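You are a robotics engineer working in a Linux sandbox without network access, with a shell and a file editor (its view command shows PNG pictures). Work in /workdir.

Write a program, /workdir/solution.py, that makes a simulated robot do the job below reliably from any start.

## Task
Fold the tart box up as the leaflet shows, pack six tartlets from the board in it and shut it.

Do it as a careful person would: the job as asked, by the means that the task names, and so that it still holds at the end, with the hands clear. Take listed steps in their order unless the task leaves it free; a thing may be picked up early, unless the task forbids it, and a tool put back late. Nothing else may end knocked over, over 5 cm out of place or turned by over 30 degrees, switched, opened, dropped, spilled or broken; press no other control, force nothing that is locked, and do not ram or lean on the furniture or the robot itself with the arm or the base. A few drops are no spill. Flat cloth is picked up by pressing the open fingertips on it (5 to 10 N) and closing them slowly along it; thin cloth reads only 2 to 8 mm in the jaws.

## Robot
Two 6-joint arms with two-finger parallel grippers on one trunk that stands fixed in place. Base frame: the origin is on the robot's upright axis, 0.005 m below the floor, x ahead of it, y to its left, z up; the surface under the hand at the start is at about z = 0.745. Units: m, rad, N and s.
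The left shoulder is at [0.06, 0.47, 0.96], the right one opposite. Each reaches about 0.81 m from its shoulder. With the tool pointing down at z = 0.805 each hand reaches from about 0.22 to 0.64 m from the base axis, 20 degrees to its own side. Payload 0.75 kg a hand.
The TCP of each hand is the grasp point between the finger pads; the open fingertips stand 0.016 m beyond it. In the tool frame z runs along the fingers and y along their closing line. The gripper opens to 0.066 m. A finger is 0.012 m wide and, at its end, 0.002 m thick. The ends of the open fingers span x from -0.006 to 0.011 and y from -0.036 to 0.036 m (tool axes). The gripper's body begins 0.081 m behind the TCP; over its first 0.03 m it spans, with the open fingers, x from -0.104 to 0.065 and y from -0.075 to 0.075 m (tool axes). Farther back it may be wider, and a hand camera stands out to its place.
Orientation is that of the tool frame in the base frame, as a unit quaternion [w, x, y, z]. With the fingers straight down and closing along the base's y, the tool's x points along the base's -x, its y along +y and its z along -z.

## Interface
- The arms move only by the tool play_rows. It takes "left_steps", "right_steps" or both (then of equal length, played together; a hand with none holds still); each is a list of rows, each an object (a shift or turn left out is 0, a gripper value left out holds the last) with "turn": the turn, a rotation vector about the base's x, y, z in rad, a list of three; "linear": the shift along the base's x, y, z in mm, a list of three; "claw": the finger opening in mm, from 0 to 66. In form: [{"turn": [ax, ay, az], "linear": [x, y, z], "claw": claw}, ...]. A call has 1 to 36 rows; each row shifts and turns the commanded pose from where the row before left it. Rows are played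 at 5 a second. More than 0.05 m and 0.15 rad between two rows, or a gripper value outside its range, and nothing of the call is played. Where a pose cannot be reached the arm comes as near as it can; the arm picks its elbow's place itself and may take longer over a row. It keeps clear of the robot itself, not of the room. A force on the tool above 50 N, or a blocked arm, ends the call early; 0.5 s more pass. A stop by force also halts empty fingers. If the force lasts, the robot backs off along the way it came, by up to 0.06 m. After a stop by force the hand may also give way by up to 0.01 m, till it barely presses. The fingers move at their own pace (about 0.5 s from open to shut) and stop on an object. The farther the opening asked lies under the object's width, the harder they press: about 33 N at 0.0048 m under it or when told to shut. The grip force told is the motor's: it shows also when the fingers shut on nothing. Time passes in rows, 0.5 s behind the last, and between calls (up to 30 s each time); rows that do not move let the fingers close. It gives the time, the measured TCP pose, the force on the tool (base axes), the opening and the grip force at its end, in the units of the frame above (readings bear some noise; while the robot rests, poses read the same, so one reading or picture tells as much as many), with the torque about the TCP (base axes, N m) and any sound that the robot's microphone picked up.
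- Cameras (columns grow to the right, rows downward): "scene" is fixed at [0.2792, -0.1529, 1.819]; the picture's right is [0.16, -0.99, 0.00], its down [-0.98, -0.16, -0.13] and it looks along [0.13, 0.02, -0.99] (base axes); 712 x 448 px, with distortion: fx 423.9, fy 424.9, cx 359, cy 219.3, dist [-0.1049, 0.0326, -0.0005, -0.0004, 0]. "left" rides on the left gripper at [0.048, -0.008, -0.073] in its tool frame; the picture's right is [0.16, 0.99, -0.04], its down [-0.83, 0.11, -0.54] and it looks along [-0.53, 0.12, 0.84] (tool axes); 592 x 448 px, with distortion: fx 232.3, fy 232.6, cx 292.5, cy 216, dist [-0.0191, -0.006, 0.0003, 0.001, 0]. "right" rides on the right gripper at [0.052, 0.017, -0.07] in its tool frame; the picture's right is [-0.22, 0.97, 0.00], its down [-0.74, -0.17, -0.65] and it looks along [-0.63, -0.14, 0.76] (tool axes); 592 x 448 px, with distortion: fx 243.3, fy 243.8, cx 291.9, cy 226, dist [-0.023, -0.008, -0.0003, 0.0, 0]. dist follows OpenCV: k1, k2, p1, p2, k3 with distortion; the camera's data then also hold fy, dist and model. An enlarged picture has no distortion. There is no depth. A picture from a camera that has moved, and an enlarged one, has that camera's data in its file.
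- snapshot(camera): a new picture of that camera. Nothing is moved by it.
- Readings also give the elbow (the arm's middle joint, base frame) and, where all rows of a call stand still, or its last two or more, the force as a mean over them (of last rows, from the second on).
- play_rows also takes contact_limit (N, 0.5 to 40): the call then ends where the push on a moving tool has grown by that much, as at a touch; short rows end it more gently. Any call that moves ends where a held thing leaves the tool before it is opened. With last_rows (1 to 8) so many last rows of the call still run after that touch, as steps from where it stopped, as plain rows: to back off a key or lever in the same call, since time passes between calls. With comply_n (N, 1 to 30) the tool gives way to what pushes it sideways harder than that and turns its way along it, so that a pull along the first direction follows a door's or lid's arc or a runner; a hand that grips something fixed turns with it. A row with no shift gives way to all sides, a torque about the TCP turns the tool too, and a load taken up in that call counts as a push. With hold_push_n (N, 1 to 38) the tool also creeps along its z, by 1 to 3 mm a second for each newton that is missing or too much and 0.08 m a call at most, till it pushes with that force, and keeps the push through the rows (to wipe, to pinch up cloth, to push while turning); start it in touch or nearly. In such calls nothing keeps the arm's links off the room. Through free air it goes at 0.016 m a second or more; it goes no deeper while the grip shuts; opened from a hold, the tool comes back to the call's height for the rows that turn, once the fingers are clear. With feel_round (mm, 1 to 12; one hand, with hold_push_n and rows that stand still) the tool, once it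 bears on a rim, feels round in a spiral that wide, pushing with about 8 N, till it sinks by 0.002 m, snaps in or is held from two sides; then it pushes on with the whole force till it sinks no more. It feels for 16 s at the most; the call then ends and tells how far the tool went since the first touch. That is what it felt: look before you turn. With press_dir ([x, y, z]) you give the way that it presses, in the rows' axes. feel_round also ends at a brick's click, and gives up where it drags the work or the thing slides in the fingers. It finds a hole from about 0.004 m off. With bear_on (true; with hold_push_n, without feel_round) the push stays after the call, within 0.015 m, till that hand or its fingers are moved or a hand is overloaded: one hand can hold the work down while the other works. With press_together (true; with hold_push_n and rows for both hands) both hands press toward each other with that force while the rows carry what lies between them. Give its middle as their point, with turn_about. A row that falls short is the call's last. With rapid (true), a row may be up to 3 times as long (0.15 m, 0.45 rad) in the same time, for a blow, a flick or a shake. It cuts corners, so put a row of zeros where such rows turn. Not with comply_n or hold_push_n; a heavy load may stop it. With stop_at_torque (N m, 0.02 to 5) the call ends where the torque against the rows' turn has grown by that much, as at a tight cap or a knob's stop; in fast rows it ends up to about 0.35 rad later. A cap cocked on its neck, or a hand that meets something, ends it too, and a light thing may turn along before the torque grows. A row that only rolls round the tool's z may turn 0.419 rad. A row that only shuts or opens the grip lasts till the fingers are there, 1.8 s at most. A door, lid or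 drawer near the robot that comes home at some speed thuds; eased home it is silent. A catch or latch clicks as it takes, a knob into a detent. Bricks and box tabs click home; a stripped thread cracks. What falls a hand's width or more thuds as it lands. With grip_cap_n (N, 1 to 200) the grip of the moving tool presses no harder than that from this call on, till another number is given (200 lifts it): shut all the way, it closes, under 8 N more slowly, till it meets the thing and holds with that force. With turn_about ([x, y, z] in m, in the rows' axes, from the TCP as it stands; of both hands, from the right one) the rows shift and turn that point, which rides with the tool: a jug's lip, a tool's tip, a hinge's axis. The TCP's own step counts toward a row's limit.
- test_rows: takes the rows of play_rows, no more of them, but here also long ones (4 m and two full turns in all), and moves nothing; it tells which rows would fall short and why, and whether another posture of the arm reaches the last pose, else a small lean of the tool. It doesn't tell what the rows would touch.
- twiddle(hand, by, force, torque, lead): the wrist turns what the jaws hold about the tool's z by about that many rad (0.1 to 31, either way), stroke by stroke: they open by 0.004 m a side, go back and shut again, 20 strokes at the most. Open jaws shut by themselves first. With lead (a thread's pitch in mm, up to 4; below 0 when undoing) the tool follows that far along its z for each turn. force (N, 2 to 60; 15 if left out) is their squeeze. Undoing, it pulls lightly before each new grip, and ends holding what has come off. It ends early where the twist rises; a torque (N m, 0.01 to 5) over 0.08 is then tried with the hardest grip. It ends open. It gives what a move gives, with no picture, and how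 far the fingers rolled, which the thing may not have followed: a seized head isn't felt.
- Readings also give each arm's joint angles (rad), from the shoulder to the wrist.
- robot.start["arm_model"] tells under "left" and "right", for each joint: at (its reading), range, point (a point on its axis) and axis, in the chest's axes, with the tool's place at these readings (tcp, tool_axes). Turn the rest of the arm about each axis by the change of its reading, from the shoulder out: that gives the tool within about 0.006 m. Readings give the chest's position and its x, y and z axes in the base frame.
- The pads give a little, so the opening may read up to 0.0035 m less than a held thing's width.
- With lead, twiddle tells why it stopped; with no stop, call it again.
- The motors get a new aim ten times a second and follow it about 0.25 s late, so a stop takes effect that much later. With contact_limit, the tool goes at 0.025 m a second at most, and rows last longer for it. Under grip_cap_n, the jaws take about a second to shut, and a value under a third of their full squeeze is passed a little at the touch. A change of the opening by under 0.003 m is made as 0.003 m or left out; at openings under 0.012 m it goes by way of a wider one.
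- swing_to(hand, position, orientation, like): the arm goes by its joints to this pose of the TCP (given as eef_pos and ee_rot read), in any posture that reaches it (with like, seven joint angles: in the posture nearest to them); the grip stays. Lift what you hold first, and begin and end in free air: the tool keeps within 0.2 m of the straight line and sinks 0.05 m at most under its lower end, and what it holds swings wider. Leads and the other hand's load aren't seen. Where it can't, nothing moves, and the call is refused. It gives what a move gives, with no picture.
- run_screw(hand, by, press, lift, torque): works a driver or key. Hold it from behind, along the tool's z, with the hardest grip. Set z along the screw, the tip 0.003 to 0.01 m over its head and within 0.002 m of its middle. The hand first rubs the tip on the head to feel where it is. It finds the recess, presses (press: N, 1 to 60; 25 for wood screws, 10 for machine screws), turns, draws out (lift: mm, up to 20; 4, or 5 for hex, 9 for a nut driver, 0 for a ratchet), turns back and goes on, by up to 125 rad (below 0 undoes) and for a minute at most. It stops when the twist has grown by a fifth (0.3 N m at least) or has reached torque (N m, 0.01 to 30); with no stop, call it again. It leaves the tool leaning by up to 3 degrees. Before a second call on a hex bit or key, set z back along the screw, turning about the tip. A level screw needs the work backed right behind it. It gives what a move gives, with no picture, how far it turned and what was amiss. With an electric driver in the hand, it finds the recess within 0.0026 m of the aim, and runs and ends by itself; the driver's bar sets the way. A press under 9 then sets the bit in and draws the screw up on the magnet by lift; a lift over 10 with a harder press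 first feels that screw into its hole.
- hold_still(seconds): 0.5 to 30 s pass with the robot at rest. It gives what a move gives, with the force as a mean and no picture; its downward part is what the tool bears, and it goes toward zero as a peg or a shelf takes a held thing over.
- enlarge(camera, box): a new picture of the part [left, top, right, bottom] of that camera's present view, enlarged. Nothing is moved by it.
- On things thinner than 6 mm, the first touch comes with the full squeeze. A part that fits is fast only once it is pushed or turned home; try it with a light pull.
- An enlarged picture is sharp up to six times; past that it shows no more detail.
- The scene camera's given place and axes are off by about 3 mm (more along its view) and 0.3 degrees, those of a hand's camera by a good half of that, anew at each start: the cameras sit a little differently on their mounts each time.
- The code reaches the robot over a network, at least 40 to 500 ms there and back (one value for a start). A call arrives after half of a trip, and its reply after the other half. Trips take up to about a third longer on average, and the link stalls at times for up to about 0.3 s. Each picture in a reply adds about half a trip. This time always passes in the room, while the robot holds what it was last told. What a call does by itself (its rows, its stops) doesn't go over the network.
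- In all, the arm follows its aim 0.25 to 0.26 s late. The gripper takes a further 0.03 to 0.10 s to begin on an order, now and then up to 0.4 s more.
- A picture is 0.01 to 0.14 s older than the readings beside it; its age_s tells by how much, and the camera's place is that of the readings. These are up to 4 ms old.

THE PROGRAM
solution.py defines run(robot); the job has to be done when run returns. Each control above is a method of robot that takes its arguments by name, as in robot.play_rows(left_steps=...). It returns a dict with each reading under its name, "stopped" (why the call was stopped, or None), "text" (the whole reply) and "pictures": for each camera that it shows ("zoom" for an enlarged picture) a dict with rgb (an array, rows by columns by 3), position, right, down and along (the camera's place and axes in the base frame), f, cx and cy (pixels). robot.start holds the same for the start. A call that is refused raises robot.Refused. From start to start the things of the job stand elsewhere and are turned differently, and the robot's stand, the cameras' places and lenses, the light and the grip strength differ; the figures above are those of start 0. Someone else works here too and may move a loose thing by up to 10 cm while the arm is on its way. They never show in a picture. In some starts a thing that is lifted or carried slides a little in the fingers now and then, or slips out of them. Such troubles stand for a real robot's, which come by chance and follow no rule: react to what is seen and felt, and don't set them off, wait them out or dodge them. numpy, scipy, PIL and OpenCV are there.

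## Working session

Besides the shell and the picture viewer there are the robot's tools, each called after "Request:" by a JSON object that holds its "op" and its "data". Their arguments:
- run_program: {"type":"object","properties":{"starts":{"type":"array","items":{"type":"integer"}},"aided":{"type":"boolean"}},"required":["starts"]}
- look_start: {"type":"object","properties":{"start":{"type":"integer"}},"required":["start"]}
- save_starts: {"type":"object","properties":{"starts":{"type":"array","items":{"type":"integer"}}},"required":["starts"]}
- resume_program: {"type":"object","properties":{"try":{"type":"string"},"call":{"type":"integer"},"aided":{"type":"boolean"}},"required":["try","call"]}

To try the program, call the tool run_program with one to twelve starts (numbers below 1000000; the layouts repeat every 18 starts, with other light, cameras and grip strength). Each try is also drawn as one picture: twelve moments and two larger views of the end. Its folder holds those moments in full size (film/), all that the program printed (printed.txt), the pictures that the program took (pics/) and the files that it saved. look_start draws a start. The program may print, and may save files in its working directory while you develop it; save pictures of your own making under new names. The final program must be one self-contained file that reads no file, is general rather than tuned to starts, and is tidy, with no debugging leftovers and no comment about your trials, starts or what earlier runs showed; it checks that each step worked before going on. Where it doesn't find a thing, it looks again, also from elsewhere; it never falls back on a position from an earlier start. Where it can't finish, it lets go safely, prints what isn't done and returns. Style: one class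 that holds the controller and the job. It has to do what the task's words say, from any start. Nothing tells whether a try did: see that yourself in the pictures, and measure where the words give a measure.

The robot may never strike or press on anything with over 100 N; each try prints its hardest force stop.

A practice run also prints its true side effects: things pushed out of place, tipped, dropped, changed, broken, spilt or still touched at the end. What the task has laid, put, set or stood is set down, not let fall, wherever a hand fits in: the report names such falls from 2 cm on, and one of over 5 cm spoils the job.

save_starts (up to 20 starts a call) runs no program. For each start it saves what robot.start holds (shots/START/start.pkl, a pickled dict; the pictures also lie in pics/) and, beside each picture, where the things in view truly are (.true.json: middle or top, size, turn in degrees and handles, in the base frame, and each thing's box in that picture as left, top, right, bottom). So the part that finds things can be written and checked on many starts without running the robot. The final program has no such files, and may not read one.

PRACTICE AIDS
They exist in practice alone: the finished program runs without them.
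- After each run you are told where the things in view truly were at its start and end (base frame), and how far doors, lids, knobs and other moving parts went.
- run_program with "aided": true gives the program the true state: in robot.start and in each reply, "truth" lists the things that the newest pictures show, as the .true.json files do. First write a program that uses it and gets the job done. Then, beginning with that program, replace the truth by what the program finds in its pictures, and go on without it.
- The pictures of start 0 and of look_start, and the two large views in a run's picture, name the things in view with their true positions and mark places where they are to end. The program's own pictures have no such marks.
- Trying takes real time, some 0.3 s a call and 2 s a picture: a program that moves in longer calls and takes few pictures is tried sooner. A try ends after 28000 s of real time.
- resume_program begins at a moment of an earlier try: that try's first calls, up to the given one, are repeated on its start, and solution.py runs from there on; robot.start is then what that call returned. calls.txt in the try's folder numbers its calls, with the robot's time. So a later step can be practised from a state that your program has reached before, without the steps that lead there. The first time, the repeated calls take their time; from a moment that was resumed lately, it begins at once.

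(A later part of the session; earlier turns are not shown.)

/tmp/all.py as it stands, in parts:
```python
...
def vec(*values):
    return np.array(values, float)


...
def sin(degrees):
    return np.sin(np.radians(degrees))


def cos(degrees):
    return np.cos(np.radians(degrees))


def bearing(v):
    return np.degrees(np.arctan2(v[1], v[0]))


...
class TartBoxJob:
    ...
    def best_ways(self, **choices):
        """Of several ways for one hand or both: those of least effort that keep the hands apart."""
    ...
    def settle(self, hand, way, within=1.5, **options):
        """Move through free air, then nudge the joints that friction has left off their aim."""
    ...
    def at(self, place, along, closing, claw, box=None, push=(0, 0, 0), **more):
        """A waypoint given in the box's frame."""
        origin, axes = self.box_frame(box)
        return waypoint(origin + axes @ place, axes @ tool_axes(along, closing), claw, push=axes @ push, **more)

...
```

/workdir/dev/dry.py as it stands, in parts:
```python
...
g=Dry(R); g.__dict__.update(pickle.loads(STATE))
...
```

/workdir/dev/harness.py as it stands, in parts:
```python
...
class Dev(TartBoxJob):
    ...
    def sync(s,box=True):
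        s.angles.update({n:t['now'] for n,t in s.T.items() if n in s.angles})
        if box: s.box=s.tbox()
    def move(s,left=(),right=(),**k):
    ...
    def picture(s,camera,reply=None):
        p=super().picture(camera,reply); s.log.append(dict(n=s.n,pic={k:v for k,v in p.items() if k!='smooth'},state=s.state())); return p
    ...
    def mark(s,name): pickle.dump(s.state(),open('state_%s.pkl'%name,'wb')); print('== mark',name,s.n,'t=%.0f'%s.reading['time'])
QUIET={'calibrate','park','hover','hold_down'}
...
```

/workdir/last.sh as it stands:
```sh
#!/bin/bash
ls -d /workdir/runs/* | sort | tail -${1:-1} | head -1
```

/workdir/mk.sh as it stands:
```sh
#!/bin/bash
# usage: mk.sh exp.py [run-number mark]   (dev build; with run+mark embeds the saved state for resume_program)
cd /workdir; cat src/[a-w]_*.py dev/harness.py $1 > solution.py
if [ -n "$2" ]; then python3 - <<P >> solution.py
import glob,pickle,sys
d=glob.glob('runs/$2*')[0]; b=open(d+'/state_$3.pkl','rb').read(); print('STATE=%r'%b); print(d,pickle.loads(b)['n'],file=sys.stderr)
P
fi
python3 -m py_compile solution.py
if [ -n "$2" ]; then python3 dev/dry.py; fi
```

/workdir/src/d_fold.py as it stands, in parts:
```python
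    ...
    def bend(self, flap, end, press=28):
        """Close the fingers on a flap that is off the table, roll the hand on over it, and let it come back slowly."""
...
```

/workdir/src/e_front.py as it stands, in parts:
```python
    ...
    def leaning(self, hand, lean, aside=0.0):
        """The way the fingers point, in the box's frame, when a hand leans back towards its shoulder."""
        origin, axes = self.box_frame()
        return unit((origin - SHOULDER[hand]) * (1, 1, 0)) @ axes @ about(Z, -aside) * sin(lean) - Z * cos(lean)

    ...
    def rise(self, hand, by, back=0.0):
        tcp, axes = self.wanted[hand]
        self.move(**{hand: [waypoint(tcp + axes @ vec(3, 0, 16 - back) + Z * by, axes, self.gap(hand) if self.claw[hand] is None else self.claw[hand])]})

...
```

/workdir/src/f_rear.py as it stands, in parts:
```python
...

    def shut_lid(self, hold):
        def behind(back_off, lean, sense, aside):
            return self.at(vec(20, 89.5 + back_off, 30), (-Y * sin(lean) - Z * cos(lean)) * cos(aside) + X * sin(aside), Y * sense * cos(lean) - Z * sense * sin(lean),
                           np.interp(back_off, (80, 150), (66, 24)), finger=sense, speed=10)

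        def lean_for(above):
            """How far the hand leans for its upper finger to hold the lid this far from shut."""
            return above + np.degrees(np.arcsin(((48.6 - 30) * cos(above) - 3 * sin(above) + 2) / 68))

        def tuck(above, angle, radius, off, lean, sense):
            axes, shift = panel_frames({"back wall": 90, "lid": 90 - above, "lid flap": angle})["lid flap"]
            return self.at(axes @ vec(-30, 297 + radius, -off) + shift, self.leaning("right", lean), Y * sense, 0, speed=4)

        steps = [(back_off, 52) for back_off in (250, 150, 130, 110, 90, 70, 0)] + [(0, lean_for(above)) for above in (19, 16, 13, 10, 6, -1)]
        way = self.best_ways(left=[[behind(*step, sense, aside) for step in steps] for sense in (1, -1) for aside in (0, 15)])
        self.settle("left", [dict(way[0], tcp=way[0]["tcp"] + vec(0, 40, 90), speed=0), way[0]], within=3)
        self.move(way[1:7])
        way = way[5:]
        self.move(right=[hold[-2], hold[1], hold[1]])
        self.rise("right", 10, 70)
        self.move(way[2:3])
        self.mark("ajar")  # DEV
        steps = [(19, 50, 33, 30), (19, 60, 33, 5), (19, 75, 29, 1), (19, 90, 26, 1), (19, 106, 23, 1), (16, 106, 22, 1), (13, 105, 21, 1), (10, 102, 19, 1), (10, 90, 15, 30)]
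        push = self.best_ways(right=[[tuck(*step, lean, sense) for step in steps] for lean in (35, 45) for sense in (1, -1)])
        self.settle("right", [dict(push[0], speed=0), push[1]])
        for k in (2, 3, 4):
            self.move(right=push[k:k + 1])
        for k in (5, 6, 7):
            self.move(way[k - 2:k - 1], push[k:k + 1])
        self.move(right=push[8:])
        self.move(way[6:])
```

```bash
cd /workdir
python3 - <<'E'
s=open('src/f_rear.py').read()
s=s.replace("vec(20, 89.5 + back_off, 30)","vec(0, 89.5 + back_off, np.interp(back_off, (0, 20, 42, 90, 250), (30, 44, 52, 62, 30)))")
s=s.replace("steps = [(back_off, 52) for back_off in (250, 150, 130, 110, 90, 70, 0)] +","steps = [(back_off, lean_for(35)) for back_off in (250, 150, 130, 110, 90, 70, 42, 20, 0)] +")
s=s.replace("        self.move(way[1:7])\n        way = way[5:]\n","        self.move(way[1:9])\n        way = way[7:]\n")
open('src/f_rear.py','w').write(s)
E
cat > dev/x5.py <<'E'
def exp(g):
    g.sync()
    g.shut_lid(g.hold); g.rise('left',5,5); g.picture('right'); QUIET.clear(); g.rise('left',20,20); g.rise('left',60); g.picture('left'); g.mark('shut')
E
./mk.sh dev/x5.py 062 up
```

```text
dry okruns/062_start12 245
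```

Request:
{"op": "resume_program", "data": {"try": "062_start12", "call": 245, "aided": true}}

```text
start 12: the program ran to its end; ended at 657 s after 21 calls; force stops 0; side effects: tart box lid is still touched; picture: runs/063_start12/film.png
truly, at the start (base frame, m): tart box middle [0.401, 0.203, 0.748], turned 17.0 degrees; tartlet middle [0.444, -0.282, 0.769], turned -179.0 degrees; tart box inside top [0.4, 0.205, 0.75], turned 17.0 degrees; tartlet middle [0.501, -0.198, 0.769], turned -59.0 degrees; tartlet middle [0.411, -0.204, 0.769], turned -67.0 degrees; tartlet middle [0.58, -0.148, 0.769], turned 57.0 degrees; tartlet middle [0.498, -0.091, 0.769], turned -15.0 degrees; tartlet middle [0.424, -0.144, 0.769], turned 8.0 degrees; tart box left front ear middle [0.319, 0.06, 0.748], turned to -0.0 degrees (shut 90.0, open 0.0); board middle [0.479, -0.18, 0.753], turned -45.0 degrees; tart box left side middle [0.286, 0.168, 0.748], turned to 0.0 degrees (shut 90.0, open 0.0); tart box front wall middle [0.433, 0.098, 0.748], turned to -0.0 degrees (shut 90.0, open 0.0); tart box wall top middle [0.441, 0.072, 0.748], turned to -0.0 degrees (shut 90.0, open 0.0); tart box inner wall middle [0.449, 0.047, 0.748], turned to 0.0 degrees (shut 90.0, open 0.0); tart box left back ear middle [0.254, 0.272, 0.748], turned to 0.0 degrees (shut 90.0, open 0.0); tart box right front ear middle [0.549, 0.131, 0.748], turned to -0.0 degrees (shut 90.0, open 0.0)
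truly, at the end (base frame, m): tart box middle [0.404, 0.166, 0.748], turned 1.0 degrees; tartlet middle [0.444, -0.282, 0.769], turned -179.0 degrees; tart box inside top [0.404, 0.168, 0.75], turned 1.0 degrees; tartlet middle [0.501, -0.198, 0.769], turned -59.0 degrees; tartlet middle [0.411, -0.204, 0.769], turned -67.0 degrees; tartlet middle [0.58, -0.148, 0.769], turned 57.0 degrees; tartlet middle [0.498, -0.091, 0.769], turned -15.0 degrees; tartlet middle [0.424, -0.144, 0.769], turned 8.0 degrees; tart box wall top middle [0.406, 0.083, 0.795], turned to 86.0 degrees (shut 90.0, open 0.0); tart box lid middle [0.403, 0.248, 0.867], turned to 45.6 degrees (shut 90.0, open 0.0); tart box inner wall middle [0.406, 0.087, 0.772], turned to 93.1 degrees (shut 90.0, open 0.0); tart box front wall middle [0.406, 0.079, 0.772], turned to 89.4 degrees (shut 90.0, open 0.0); tart box lid flap middle [0.404, 0.205, 0.952], turned to 47.4 degrees (shut 90.0, open 0.0); tart box right lid wing middle [0.494, 0.232, 0.865], turned to 94.4 degrees (shut 90.0, open 0.0); tart box left lid wing middle [0.313, 0.228, 0.865], turned to 94.2 degrees (shut 90.0, open 0.0); tart box left side middle [0.307, 0.164, 0.772], turned to 88.9 degrees (shut 90.0, open 0.0)
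truly, parts that move: tart box left front ear turns from 90 (shut) to 0 (open) degrees: -0 at the start, -0 to 89.6 on the way, 89.6 at the end; tart box left side turns from 90 (shut) to 0 (open) degrees: 0 at the start, 0 to 88.9 on the way, 88.9 at the end; tart box front wall turns from 90 (shut) to 0 (open) degrees: -0 at the start, -0 to 89.4 on the way, 89.4 at the end; tart box wall top turns from 90 (shut) to 0 (open) degrees: -0 at the start, -0 to 86 on the way, 86 at the end; tart box inner wall turns from 90 (shut) to 0 (open) degrees: 0 at the start, 0 to 93.1 on the way, 93.1 at the end; tart box left back ear turns from 90 (shut) to 0 (open) degrees: 0 at the start, 0 to 91 on the way, 90.1 at the end; tart box right front ear turns from 90 (shut) to 0 (open) degrees: -0 at the start, -0 to -0 on the way, -0 at the end; tart box lid flap turns from 90 (shut) to 0 (open) degrees: -4.1 at the start, -4.1 to 113.7 on the way, 47.4 at the end
```

```bash
cd /workdir && cat $(./last.sh)/out.txt
```

```text
246 shut_lid: L(-3.4 339.5 28.6)(-3.2 322.3 48.1) F(-0 0 4) g24.0/0 box=(0 0 0) bw=24
247 shut_lid: L(1.0 339.7 31.1)(0.9 322.3 50.4) F(-1 -0 -4) g24.0/0 
248 shut_lid: L(4.9 91.8 30.7)(5.1 46.8 81.1) F(-3 4 4) g65.6/0 box=(1 -1 -1) lbe=91 bw=91 rbe=91 l=51
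249 shut_lid: R(-100.0 -49.4 33.0) F(2 2 2) g29.8/0 box=(1 -4 -1) lbe=90 bw=90 rbe=90 l=50
250 rise: R(-95.7 -90.7 102.3) F(5 10 -2) g29.8/0 box=(-0 -6 -1) lf=56 l=49
251 shut_lid: L(6.7 91.0 37.2)(6.3 35.8 76.7) F(-4 6 6) g65.9/0 box=(2 -11 -1) bw=91 lf=54 l=56
== mark ajar 251 t=635
252 shut_lid: R(-32.1 -99.9 80.6) F(-4 -10 1) g0.0/26 box=(2 -12 -1) bw=90 l=57
253 shut_lid: R(-29.3 -97.1 84.6) F(-0 -0 -4) g0.0/26 
254 shut_lid: R(-26.8 -88.2 74.0) F(-5 -13 1) g0.0/26 box=(3 -12 -1) lf=77 l=56
255 shut_lid: R(-26.5 -83.2 70.0) F(-5 -14 -0) g0.0/26 lf=87
256 shut_lid: R(-26.5 -77.4 68.6) F(-6 -16 -0) g0.0/26 lf=97
257 shut_lid: L(7.8 90.6 39.3)(7.2 33.6 76.3) F(-4 5 7) g65.9/1 R(-26.5 -77.4 64.3) F(0 -1 0) g0.0/26 lf=98 l=57
258 shut_lid: L(7.5 90.9 39.7)(7.1 32.3 73.9) F(-6 6 8) g65.9/0 R(-26.5 -78.3 56.4) F(-0 -1 1) g0.0/26 lf=101 l=60
259 shut_lid: L(7.8 90.7 39.5)(7.3 30.5 70.9) F(-4 5 7) g65.9/1 R(-25.5 -81.3 51.0) F(0 0 0) g0.0/26 box=(3 -13 -1) lf=102 l=64
260 shut_lid: R(-27.9 -108.3 68.7) F(5 9 -3) g0.0/26 lf=58 l=65
261 shut_lid: L(9.2 90.3 43.8)(9.6 25.9 64.2) F(-9 10 22) g65.6/0 box=(6 -15 0) lf=44 l=72
262 rise: L(8.2 59.6 55.3) F(1 -0 -1) g65.9/0 lf=47
264 rise: L(1.7 65.0 91.0) F(-0 1 -4) g65.6/0 box=(3 -33 1) bw=74 rbe=88 l=50
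265 rise: L(2.2 66.5 150.6) F(-1 1 -3) g65.6/0 box=(3 -39 1) bw=63 l=46
== mark shut 266 t=656
== mark end 266 t=656
```

```bash
cd /workdir && python3 - <<'E'
s=open('src/f_rear.py').read()
a=s.index('    def shut_lid')
s=s[:a]+'''    def shut_lid(self, hold):
        def behind(back_off, height, above, sense, aside):
            """The lower finger behind the back wall, the upper one on the lid when that is `above` degrees from shut."""
            span = vec(3 + 55 * cos(above) - 2 * sin(above), 48.6 + 55 * sin(above) + 2 * cos(above) - 35)
            lean, gap = bearing(span), np.interp(back_off, (80, 150), (min(np.hypot(*span) - 2, 66), 24))
            return self.at(vec(0, 89.5 + back_off, height), (-Y * sin(lean) - Z * cos(lean)) * cos(aside) + X * sin(aside),
                           (Y * cos(lean) - Z * sin(lean)) * sense, gap, finger=sense, speed=10, push=-vec(0, sin(above), cos(above)) * 4 * (back_off == 0))

        def tuck(place, lean, sense, push=0):
            return self.at(vec(-10, *place), self.leaning("right", lean), Y * sense, 0, speed=6, push=Y * push)

        steps = [(250, 30, 35), (150, 50, 35), (130, 54, 35), (110, 58, 35), (90, 62, 35), (70, 60, 35), (42, 57, 35), (20, 49, 35)]
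        steps += [(0, 35, above) for above in (35, 27, 19, 16, 13, 10, 6, -1)]
        way = self.best_ways(left=[[behind(*step, sense, aside) for step in steps] for sense in (1, -1) for aside in (0, 15)])
        self.settle("left", [dict(way[0], tcp=way[0]["tcp"] + vec(0, 40, 90), speed=0), way[0]], within=3)
        self.move(way[1:9])
        self.move(right=[hold[-2], hold[1], hold[1]])
        self.rise("right", 10, 70)
        steps = [((-125, 50), 0), ((-105, 28), 0), ((-89, 28), 6), ((-125, 50), 0), ((-115, 100), 0), ((-95, 92), 0),
                 ((-86, 80), 2), ((-77, 76), 4), ((-71, 75), 6), ((-72, 68), 6), ((-73, 62), 6), ((-74, 58), 6), ((-105, 70), 0)]
        push = self.best_ways(right=[[tuck(place, lean, sense, force) for place, force in steps] for lean in (35, 42) for sense in (1, -1)])
        self.settle("right", [dict(push[0], speed=0), push[1]], within=3)
        self.move(right=push[2:3])
        self.move(way[9:11])
        self.mark("ajar")  # DEV
        self.move(right=push[3:6])
        for k in (6, 7, 8):
            self.move(right=push[k:k + 1])
        for k in (9, 10, 11):
            self.move(way[k + 2:k + 3], push[k:k + 1])
        self.move(right=push[12:])
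        self.move(way[14:])
'''
open('src/f_rear.py','w').write(s)
E
./mk.sh dev/x5.py 062 up
```

```text
dry okruns/062_start12 245
```

```bash
cd /workdir && ls src dev && wc -l src/* dev/* && cat mk.sh last.sh
```

```text
dev:
dry.py
e1.py
e2.py
e3.py
e4.py
e5.py
e6.py
f1.py
harness.py
lib0.py
lib1.py
lib2.py
off.py
ov.py
plan_plot.py
sysid.py
t_cal.py
vis0.py
x1.py
x2.py
x3.py
x4.py
x5.py

src:
a_head.py
b_vis.py
c_ctl.py
d_fold.py
e_front.py
f_rear.py
  155 src/a_head.py
  122 src/b_vis.py
  359 src/c_ctl.py
  109 src/d_fold.py
   98 src/e_front.py
  111 src/f_rear.py
   21 dev/dry.py
   15 dev/e1.py
   23 dev/e2.py
   24 dev/e3.py
   21 dev/e4.py
   11 dev/e5.py
   13 dev/e6.py
   49 dev/f1.py
   62 dev/harness.py
   89 dev/lib0.py
   16 dev/lib1.py
   71 dev/lib2.py
    8 dev/off.py
   11 dev/ov.py
   18 dev/plan_plot.py
   28 dev/sysid.py
   21 dev/t_cal.py
   55 dev/vis0.py
   29 dev/x1.py
   15 dev/x2.py
    8 dev/x3.py
    3 dev/x4.py
    3 dev/x5.py
 1568 total
#!/bin/bash
# usage: mk.sh exp.py [run-number mark]   (dev build; with run+mark embeds the saved state for resume_program)
cd /workdir; cat src/[a-w]_*.py dev/harness.py $1 > solution.py
if [ -n "$2" ]; then python3 - <<P >> solution.py
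import glob,pickle,sys
d=glob.glob('runs/$2*')[0]; b=open(d+'/state_$3.pkl','rb').read(); print('STATE=%r'%b); print(d,pickle.loads(b)['n'],file=sys.stderr)
P
fi
python3 -m py_compile solution.py
if [ -n "$2" ]; then python3 dev/dry.py; fi
#!/bin/bash
ls -d /workdir/runs/* | sort | tail -${1:-1} | head -1
```

```bash
cd /workdir && cat src/a_head.py src/b_vis.py
```

```text
"""Fold the tart box, pack six tartlets in it and shut it."""
import re

import cv2
import numpy as np
from scipy.spatial.transform import Rotation


def vec(*values):
    return np.array(values, float)


def unit(v):
    v = np.asarray(v, float)
    return v / (np.linalg.norm(v, axis=-1, keepdims=True) + 1e-12)


def sin(degrees):
    return np.sin(np.radians(degrees))


def cos(degrees):
    return np.cos(np.radians(degrees))


def bearing(v):
    return np.degrees(np.arctan2(v[1], v[0]))


def turn(rotation_vector):
    return Rotation.from_rotvec(rotation_vector).as_matrix()


def about(axis, degrees):
    return turn(np.radians(degrees) * np.asarray(axis, float))


def rotvec(matrix):
    return Rotation.from_matrix(matrix).as_rotvec()


def tool_axes(along, closing):
    """The tool's orientation from the way its fingers point and the line they close on."""
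    z = unit(along)
    y = unit(closing - z * (closing @ z))
    return np.c_[np.cross(y, z), y, z]


X, Y, Z = np.eye(3)
HANDS = ("left", "right")

# The arms. All lengths in this program are in mm.
SHOULDER = {"left": vec(60, 470, 960), "right": vec(60, -470, 960)}
JOINT_SIGN = {"left": vec(-1, 1, 1, -1, 1, -1), "right": np.ones(6)}
UPPER_ARM, FOREARM, HAND, ELBOW_CRANK = 305.85, 300.0, 199.8, 0.196
JOINT_LOW = vec(-3.054, -1.815, 0.035, -3.054, -1.83, -3.054)
JOINT_HIGH = vec(3.054, 1.22, 3.106, 3.054, 2.199, 3.054)
JOINT_STICTION = vec(3.8, 12.5, 8.5, 3, 2.5, 5) / 1000          # rad
JOINT_STIFFNESS = vec(90, 235, 220, 70, 130, 25) * 1000         # N mm / rad


def forward(hand, q):
    """The TCP's place and axes, and the Jacobian of its place and turn."""
    swivel = turn(Z * q[0])
    elbow = SHOULDER[hand] + swivel @ turn(Y * (q[1] + ELBOW_CRANK)) @ Z * UPPER_ARM
    forearm = swivel @ turn(Y * (q[1] + q[2])) @ turn(Z * q[3])
    wrist = elbow + forearm[:, 2] * FOREARM
    axes = forearm @ turn(Y * q[4]) @ turn(Z * q[5])
    tcp = wrist + axes[:, 2] * HAND
    spins = np.array([Z, swivel[:, 1], swivel[:, 1], forearm[:, 2], forearm[:, 1], axes[:, 2]])
    pivots = np.array([SHOULDER[hand], SHOULDER[hand], elbow, wrist, wrist, wrist])
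    return tcp, axes, spins, pivots


def inverse(hand, tcp, axes):
    """The joint angles for a TCP pose, or None beyond the arm's length."""
    wrist = tcp - axes[:, 2] * HAND - SHOULDER[hand]
    c = (wrist @ wrist - UPPER_ARM ** 2 - FOREARM ** 2) / (2 * UPPER_ARM * FOREARM)
    if abs(c) > 1:
        return None
    bend = np.arccos(c)
    swivel = np.arctan2(wrist[1], wrist[0])
    lift = np.arctan2(np.hypot(*wrist[:2]), wrist[2]) - np.arctan2(FOREARM * np.sin(bend), UPPER_ARM + FOREARM * c)
    m = (turn(Z * swivel) @ turn(Y * (lift + bend))).T @ axes
    return vec(swivel, lift - ELBOW_CRANK, bend + ELBOW_CRANK, np.arctan2(m[1, 2], m[0, 2]),
               np.arccos(np.clip(m[2, 2], -1, 1)), np.arctan2(m[2, 1], -m[2, 0]))


# The blank, laid flat: x runs across it, y from the front wall to the lid, and the origin is under the
# middle of the base. Each panel: its parent, the way out over its crease, the crease's distance, its corners.
CARD = 3.2


def strip(near_half, near, far_half, far):
    return [(-near_half, near), (near_half, near), (far_half, far), (-far_half, far)]


PANELS = {
    "base": (None, Y, 0, strip(96.5, -86.5, 96.5, 86.5)),
    "front wall": ("base", -Y, 86.5, strip(98.1, -86.5, 98.1, -133.5)),
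    "wall top": ("front wall", -Y, 133.5, strip(93.8, -133.5, 93.5, -140.5)),
    "inner wall": ("wall top", -Y, 140.5, strip(93.5, -140.5, 90.8, -185.3)),
    "back wall": ("base", Y, 86.5, strip(96.6, 86.5, 96.6, 134.3)),
    "lid": ("back wall", Y, 134.3, strip(92.7, 134.3, 92.7, 297)),
    "lid flap": ("lid", Y, 297, strip(87.6, 297, 75.3, 336)),
}
SIDES = {-1: "left", 1: "right"}
for _sign, _side in SIDES.items():
    for _name, _parent, _out, _crease, _corners in (
            ("side", "base", X * _sign, 96.5, [(96.5, -83.5), (143.7, -83.5), (143.7, 83.5), (96.5, 83.5)]),
            ("front ear", _side + " side", -Y, 83.3, [(100.3, -83.3), (100.3, -143), (131.4, -143), (141.7, -123.2), (141.7, -83.3)]),
            ("back ear", _side + " side", Y, 83.3, [(100.3, 83.3), (100.3, 138), (131.5, 138), (141.7, 117.8), (141.7, 83.3)]),
            ("tab", "inner wall", -Y, 185.3, [(35.5, -185.3), (38, -188.3), (68.5, -188.3), (71, -185.3)]),
            ("lid wing", "lid", X * _sign, 92.7, [(92.7, 138), (107, 146.7), (115, 155), (123.3, 167.5), (131.3, 183.5),
                                                 (131.3, 275), (92.7, 290.5)])):
        PANELS[_side + " " + _name] = (_parent, _out, _crease, [(x * _sign, y) for x, y in _corners])
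CREASES = [name for name in PANELS if name != "base" and not name.endswith("tab")]


def rest_angle(folded):
    """What is left of a fold when the card has sprung back."""
    return 0.63 * (folded - 12)


def panel_frames(angles):
    """For each panel, the turn and shift that take it from the flat blank to the box with these crease angles."""
    frames = {"base": (np.eye(3), np.zeros(3))}
    for name, (parent, out, crease, _) in list(PANELS.items())[1:]:
        axes, shift = frames[parent]
        if angles.get(name):
            fold, pivot = about(vec(out[1], -out[0], 0), angles[name]), out * crease + Z * CARD / 2
            axes, shift = axes @ fold, shift + axes @ (pivot - fold @ pivot)
        frames[name] = axes, shift
    return frames


def panel_edges(corners):
    """Start, end and outward normal of each edge of a convex panel, halfway through the card."""
    start = np.c_[corners, np.full(len(corners), CARD / 2)]
    end = np.roll(start, -1, 0)
    out = unit(np.cross(end - start, Z))
    return start, end, out * np.sign(((start - start.mean(0)) * out).sum(1))[:, None]


def rim_points(spacing=4.0):
    """Points along all panels' edges: panel number, place and outward normal."""
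    found = []
    for number, panel in enumerate(PANELS.values()):
        for a, b, out in zip(*panel_edges(panel[3])):
            count = int(np.linalg.norm(b - a) / spacing) - 1
            found += [(number, a + (b - a) * (k + 1) / (count + 1), out) for k in range(count)]
    return [np.array(column) for column in zip(*found)]


RIM_PANEL, RIM_POINT, RIM_OUT = rim_points()


def project(picture, points):
    """Pixels of points given in the camera's own axes."""
    depth = np.maximum(points[..., 2], 1)
    x, y = points[..., 0] / depth, points[..., 1] / depth
    k = picture.get("dist", np.zeros(5))
    r2 = np.minimum(x * x + y * y, 4)
    radial = 1 + r2 * (k[0] + r2 * (k[1] + r2 * k[4]))
    x, y = (x * radial + 2 * k[2] * x * y + k[3] * (r2 + 2 * x * x),
            y * radial + 2 * k[3] * x * y + k[2] * (r2 + 2 * y * y))
    return np.stack([picture["cx"] + picture["f"] * x, picture["cy"] + picture.get("fy", picture["f"]) * y], -1)


def sample(image, pixels):
    pixels = pixels.astype(np.float32)
    return cv2.remap(image, pixels[..., 0], pixels[..., 1], cv2.INTER_LINEAR)


def greenness(colours):
    return np.log((colours[..., 1] + 8) / (colours[..., 0] + 8))


def place_points(frames, panel, points):
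    axes, shifts = (np.array(column) for column in zip(*frames.values()))
    return np.einsum("nij,nj->ni", axes[panel], points) + shifts[panel]


def meets_box(frames, eye, rays):
    """Which of the rays from the eye (box frame) meet the box."""
    hit = np.zeros(len(rays), bool)
    for name, (axes, shift) in frames.items():
        start, _, out = panel_edges(PANELS[name][3])
        origin, ways = (eye - shift) @ axes, rays @ axes
        for level in (0, CARD / 2, CARD):
            at = origin + ways * ((level - origin[2]) / (ways[:, 2] + 1e-9))[:, None]
            hit |= (at @ out.T - (start * out).sum(1) < 0.2).all(1)
    return hit


def match_outline(picture, eye, axes, angles, reach):
    """Look, within `reach` pixels of the box's expected outline, for where card borders on table.

    eye and axes are the camera's, in the box frame. Returns the outline's points (panel, flat place), the pixels and
    normals found for them, and how many points that should have shown were missed.
    """
    frames = panel_frames(angles)
    turned = np.array([frame[0] for frame in frames.values()])[RIM_PANEL]
    middle = place_points(frames, RIM_PANEL, RIM_POINT)
    out = np.einsum("nij,nj->ni", turned, RIM_OUT)
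    across = unit(np.cross(middle - eye, np.cross(out, turned[:, :, 2])))
    across *= np.sign((across * out).sum(1))[:, None]
    flat = RIM_POINT + Z * CARD / 2 * np.sign((across * turned[:, :, 2]).sum(1))[:, None]
    rays = place_points(frames, RIM_PANEL, flat) - eye
    far = np.linalg.norm(rays, axis=1)[:, None]
    pixel = project(picture, rays @ axes)
    height, width = picture["rgb"].shape[:2]
    keep = (rays @ axes[:, 2] > 0.5 * far[:, 0]) & (pixel > 4).all(1) & (pixel < (width - 5, height - 5)).all(1)
    for step in (2, 5):
        keep[keep] = ~meets_box(frames, eye, (rays + across * far * step / picture["f"])[keep])
    if keep.sum() < 5:
        return None
    tangent = unit(project(picture, (rays + np.cross(out, turned[:, :, 2])) @ axes) - pixel)
    normal = np.c_[tangent[:, 1], -tangent[:, 0]]
    normal *= np.sign(((project(picture, (rays + across) @ axes) - pixel) * normal).sum(1))[:, None]
    pixel, normal = pixel[keep], normal[keep]

    steps = np.arange(-reach - 4, reach + 4.1, 0.5)
    colours = sample(picture["smooth"], pixel[:, None] + normal[:, None] * steps[:, None])
    band = cv2.blur(colours, (5, 1))
    inner, outer = band[:, 2:-14], band[:, 14:-2]
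    level = np.percentile(colours[..., 1], 90)
    rise = greenness(outer) - greenness(inner)
    valid = (rise > 0.07) & (inner[..., 1] > 0.42 * level) & (inner[..., 0] > 0.8 * outer[..., 0]) & (outer[..., 1] > 0.25 * level)
    if valid.any():
        valid &= greenness(inner) > np.median(greenness(inner)[valid]) - 0.13
    white = cv2.GaussianBlur(colours[..., 0] - 0.5 * colours[..., 1], (5, 1), 1)
    fall = (white[:, 6:-10] - white[:, 10:-6]) / (inner[..., 1] + 20)
    best = np.clip((fall * valid).argmax(1), 1, fall.shape[1] - 2)
    rows = np.arange(len(best))
    a, b, c = fall[rows, best - 1], fall[rows, best], fall[rows, best + 1]
    found = valid[rows, best] & (b >= np.maximum(a, c)) & (b > 0.02)
    offset = steps[best + 8] + 0.25 * (a - c) / np.minimum(a - 2 * b + c, -1e-9)
    missed = ~found & (colours[:, len(steps) // 2 - 8:len(steps) // 2 + 9, 1].min(1) > 0.42 * level)
    return dict(panel=RIM_PANEL[keep][found], flat=flat[keep][found], normal=normal[found],
                pixel=(pixel + normal * offset[:, None])[found], missed=RIM_PANEL[keep][missed])


def outline_errors(picture, eye, axes, angles, match):
    points = place_points(panel_frames(angles), match["panel"], match["flat"])
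    return ((project(picture, (points - eye) @ axes) - match["pixel"]) * match["normal"]).sum(1)


def fit_outline(pictures, model, start, spread, reaches, prior=None):
    """Adjust parameters till the box's outline fits the pictures.

    model(parameters, picture) gives the camera's place and axes in the box frame, and the crease angles. `spread` is
    how far each parameter may be from `prior`. Returns the parameters, their spread afterwards, and for each panel the
    number of outline points that fit and that don't.
    """
    x = np.array(start, float)
    prior = x.copy() if prior is None else prior
    normal_matrix = np.eye(len(x))
    for reach in reaches:
        matches = [(picture, match_outline(picture, *model(x, picture), reach)) for picture in pictures]
        matches = [(picture, match) for picture, match in matches if match]

        def errors(p):
            return np.concatenate([[]] + [outline_errors(picture, *model(p, picture), match) for picture, match in matches])

        error = errors(x)
        slope = np.array([(errors(x + step * 1e-3) - error) * 1e3 for step in np.diag(spread)]).T
        for scale in (reach, reach / 2, reach / 3, reach / 4):
            weight = 1 / (1 + (error / scale) ** 2) ** 2 / max(1, reach / 4) ** 2
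            normal_matrix = slope.T @ (slope * weight[:, None]) + np.eye(len(x))
            change = -np.linalg.solve(normal_matrix, slope.T @ (weight * error) + (x - prior) / spread)
            x, error = x + change * spread, error + slope @ change
    panel, missed = (np.concatenate([[]] + [match[key] for _, match in matches]).astype(int) for key in ("panel", "missed"))
    close = abs(errors(x)) < 1.5
    fit_outline.last = matches, errors(x)  # DEV
    good, bad = (np.bincount(p, minlength=len(PANELS)) for p in (panel[close], np.r_[panel[~close], missed]))
    return x, spread * np.sqrt(np.diag(np.linalg.inv(normal_matrix))), good, bad
```

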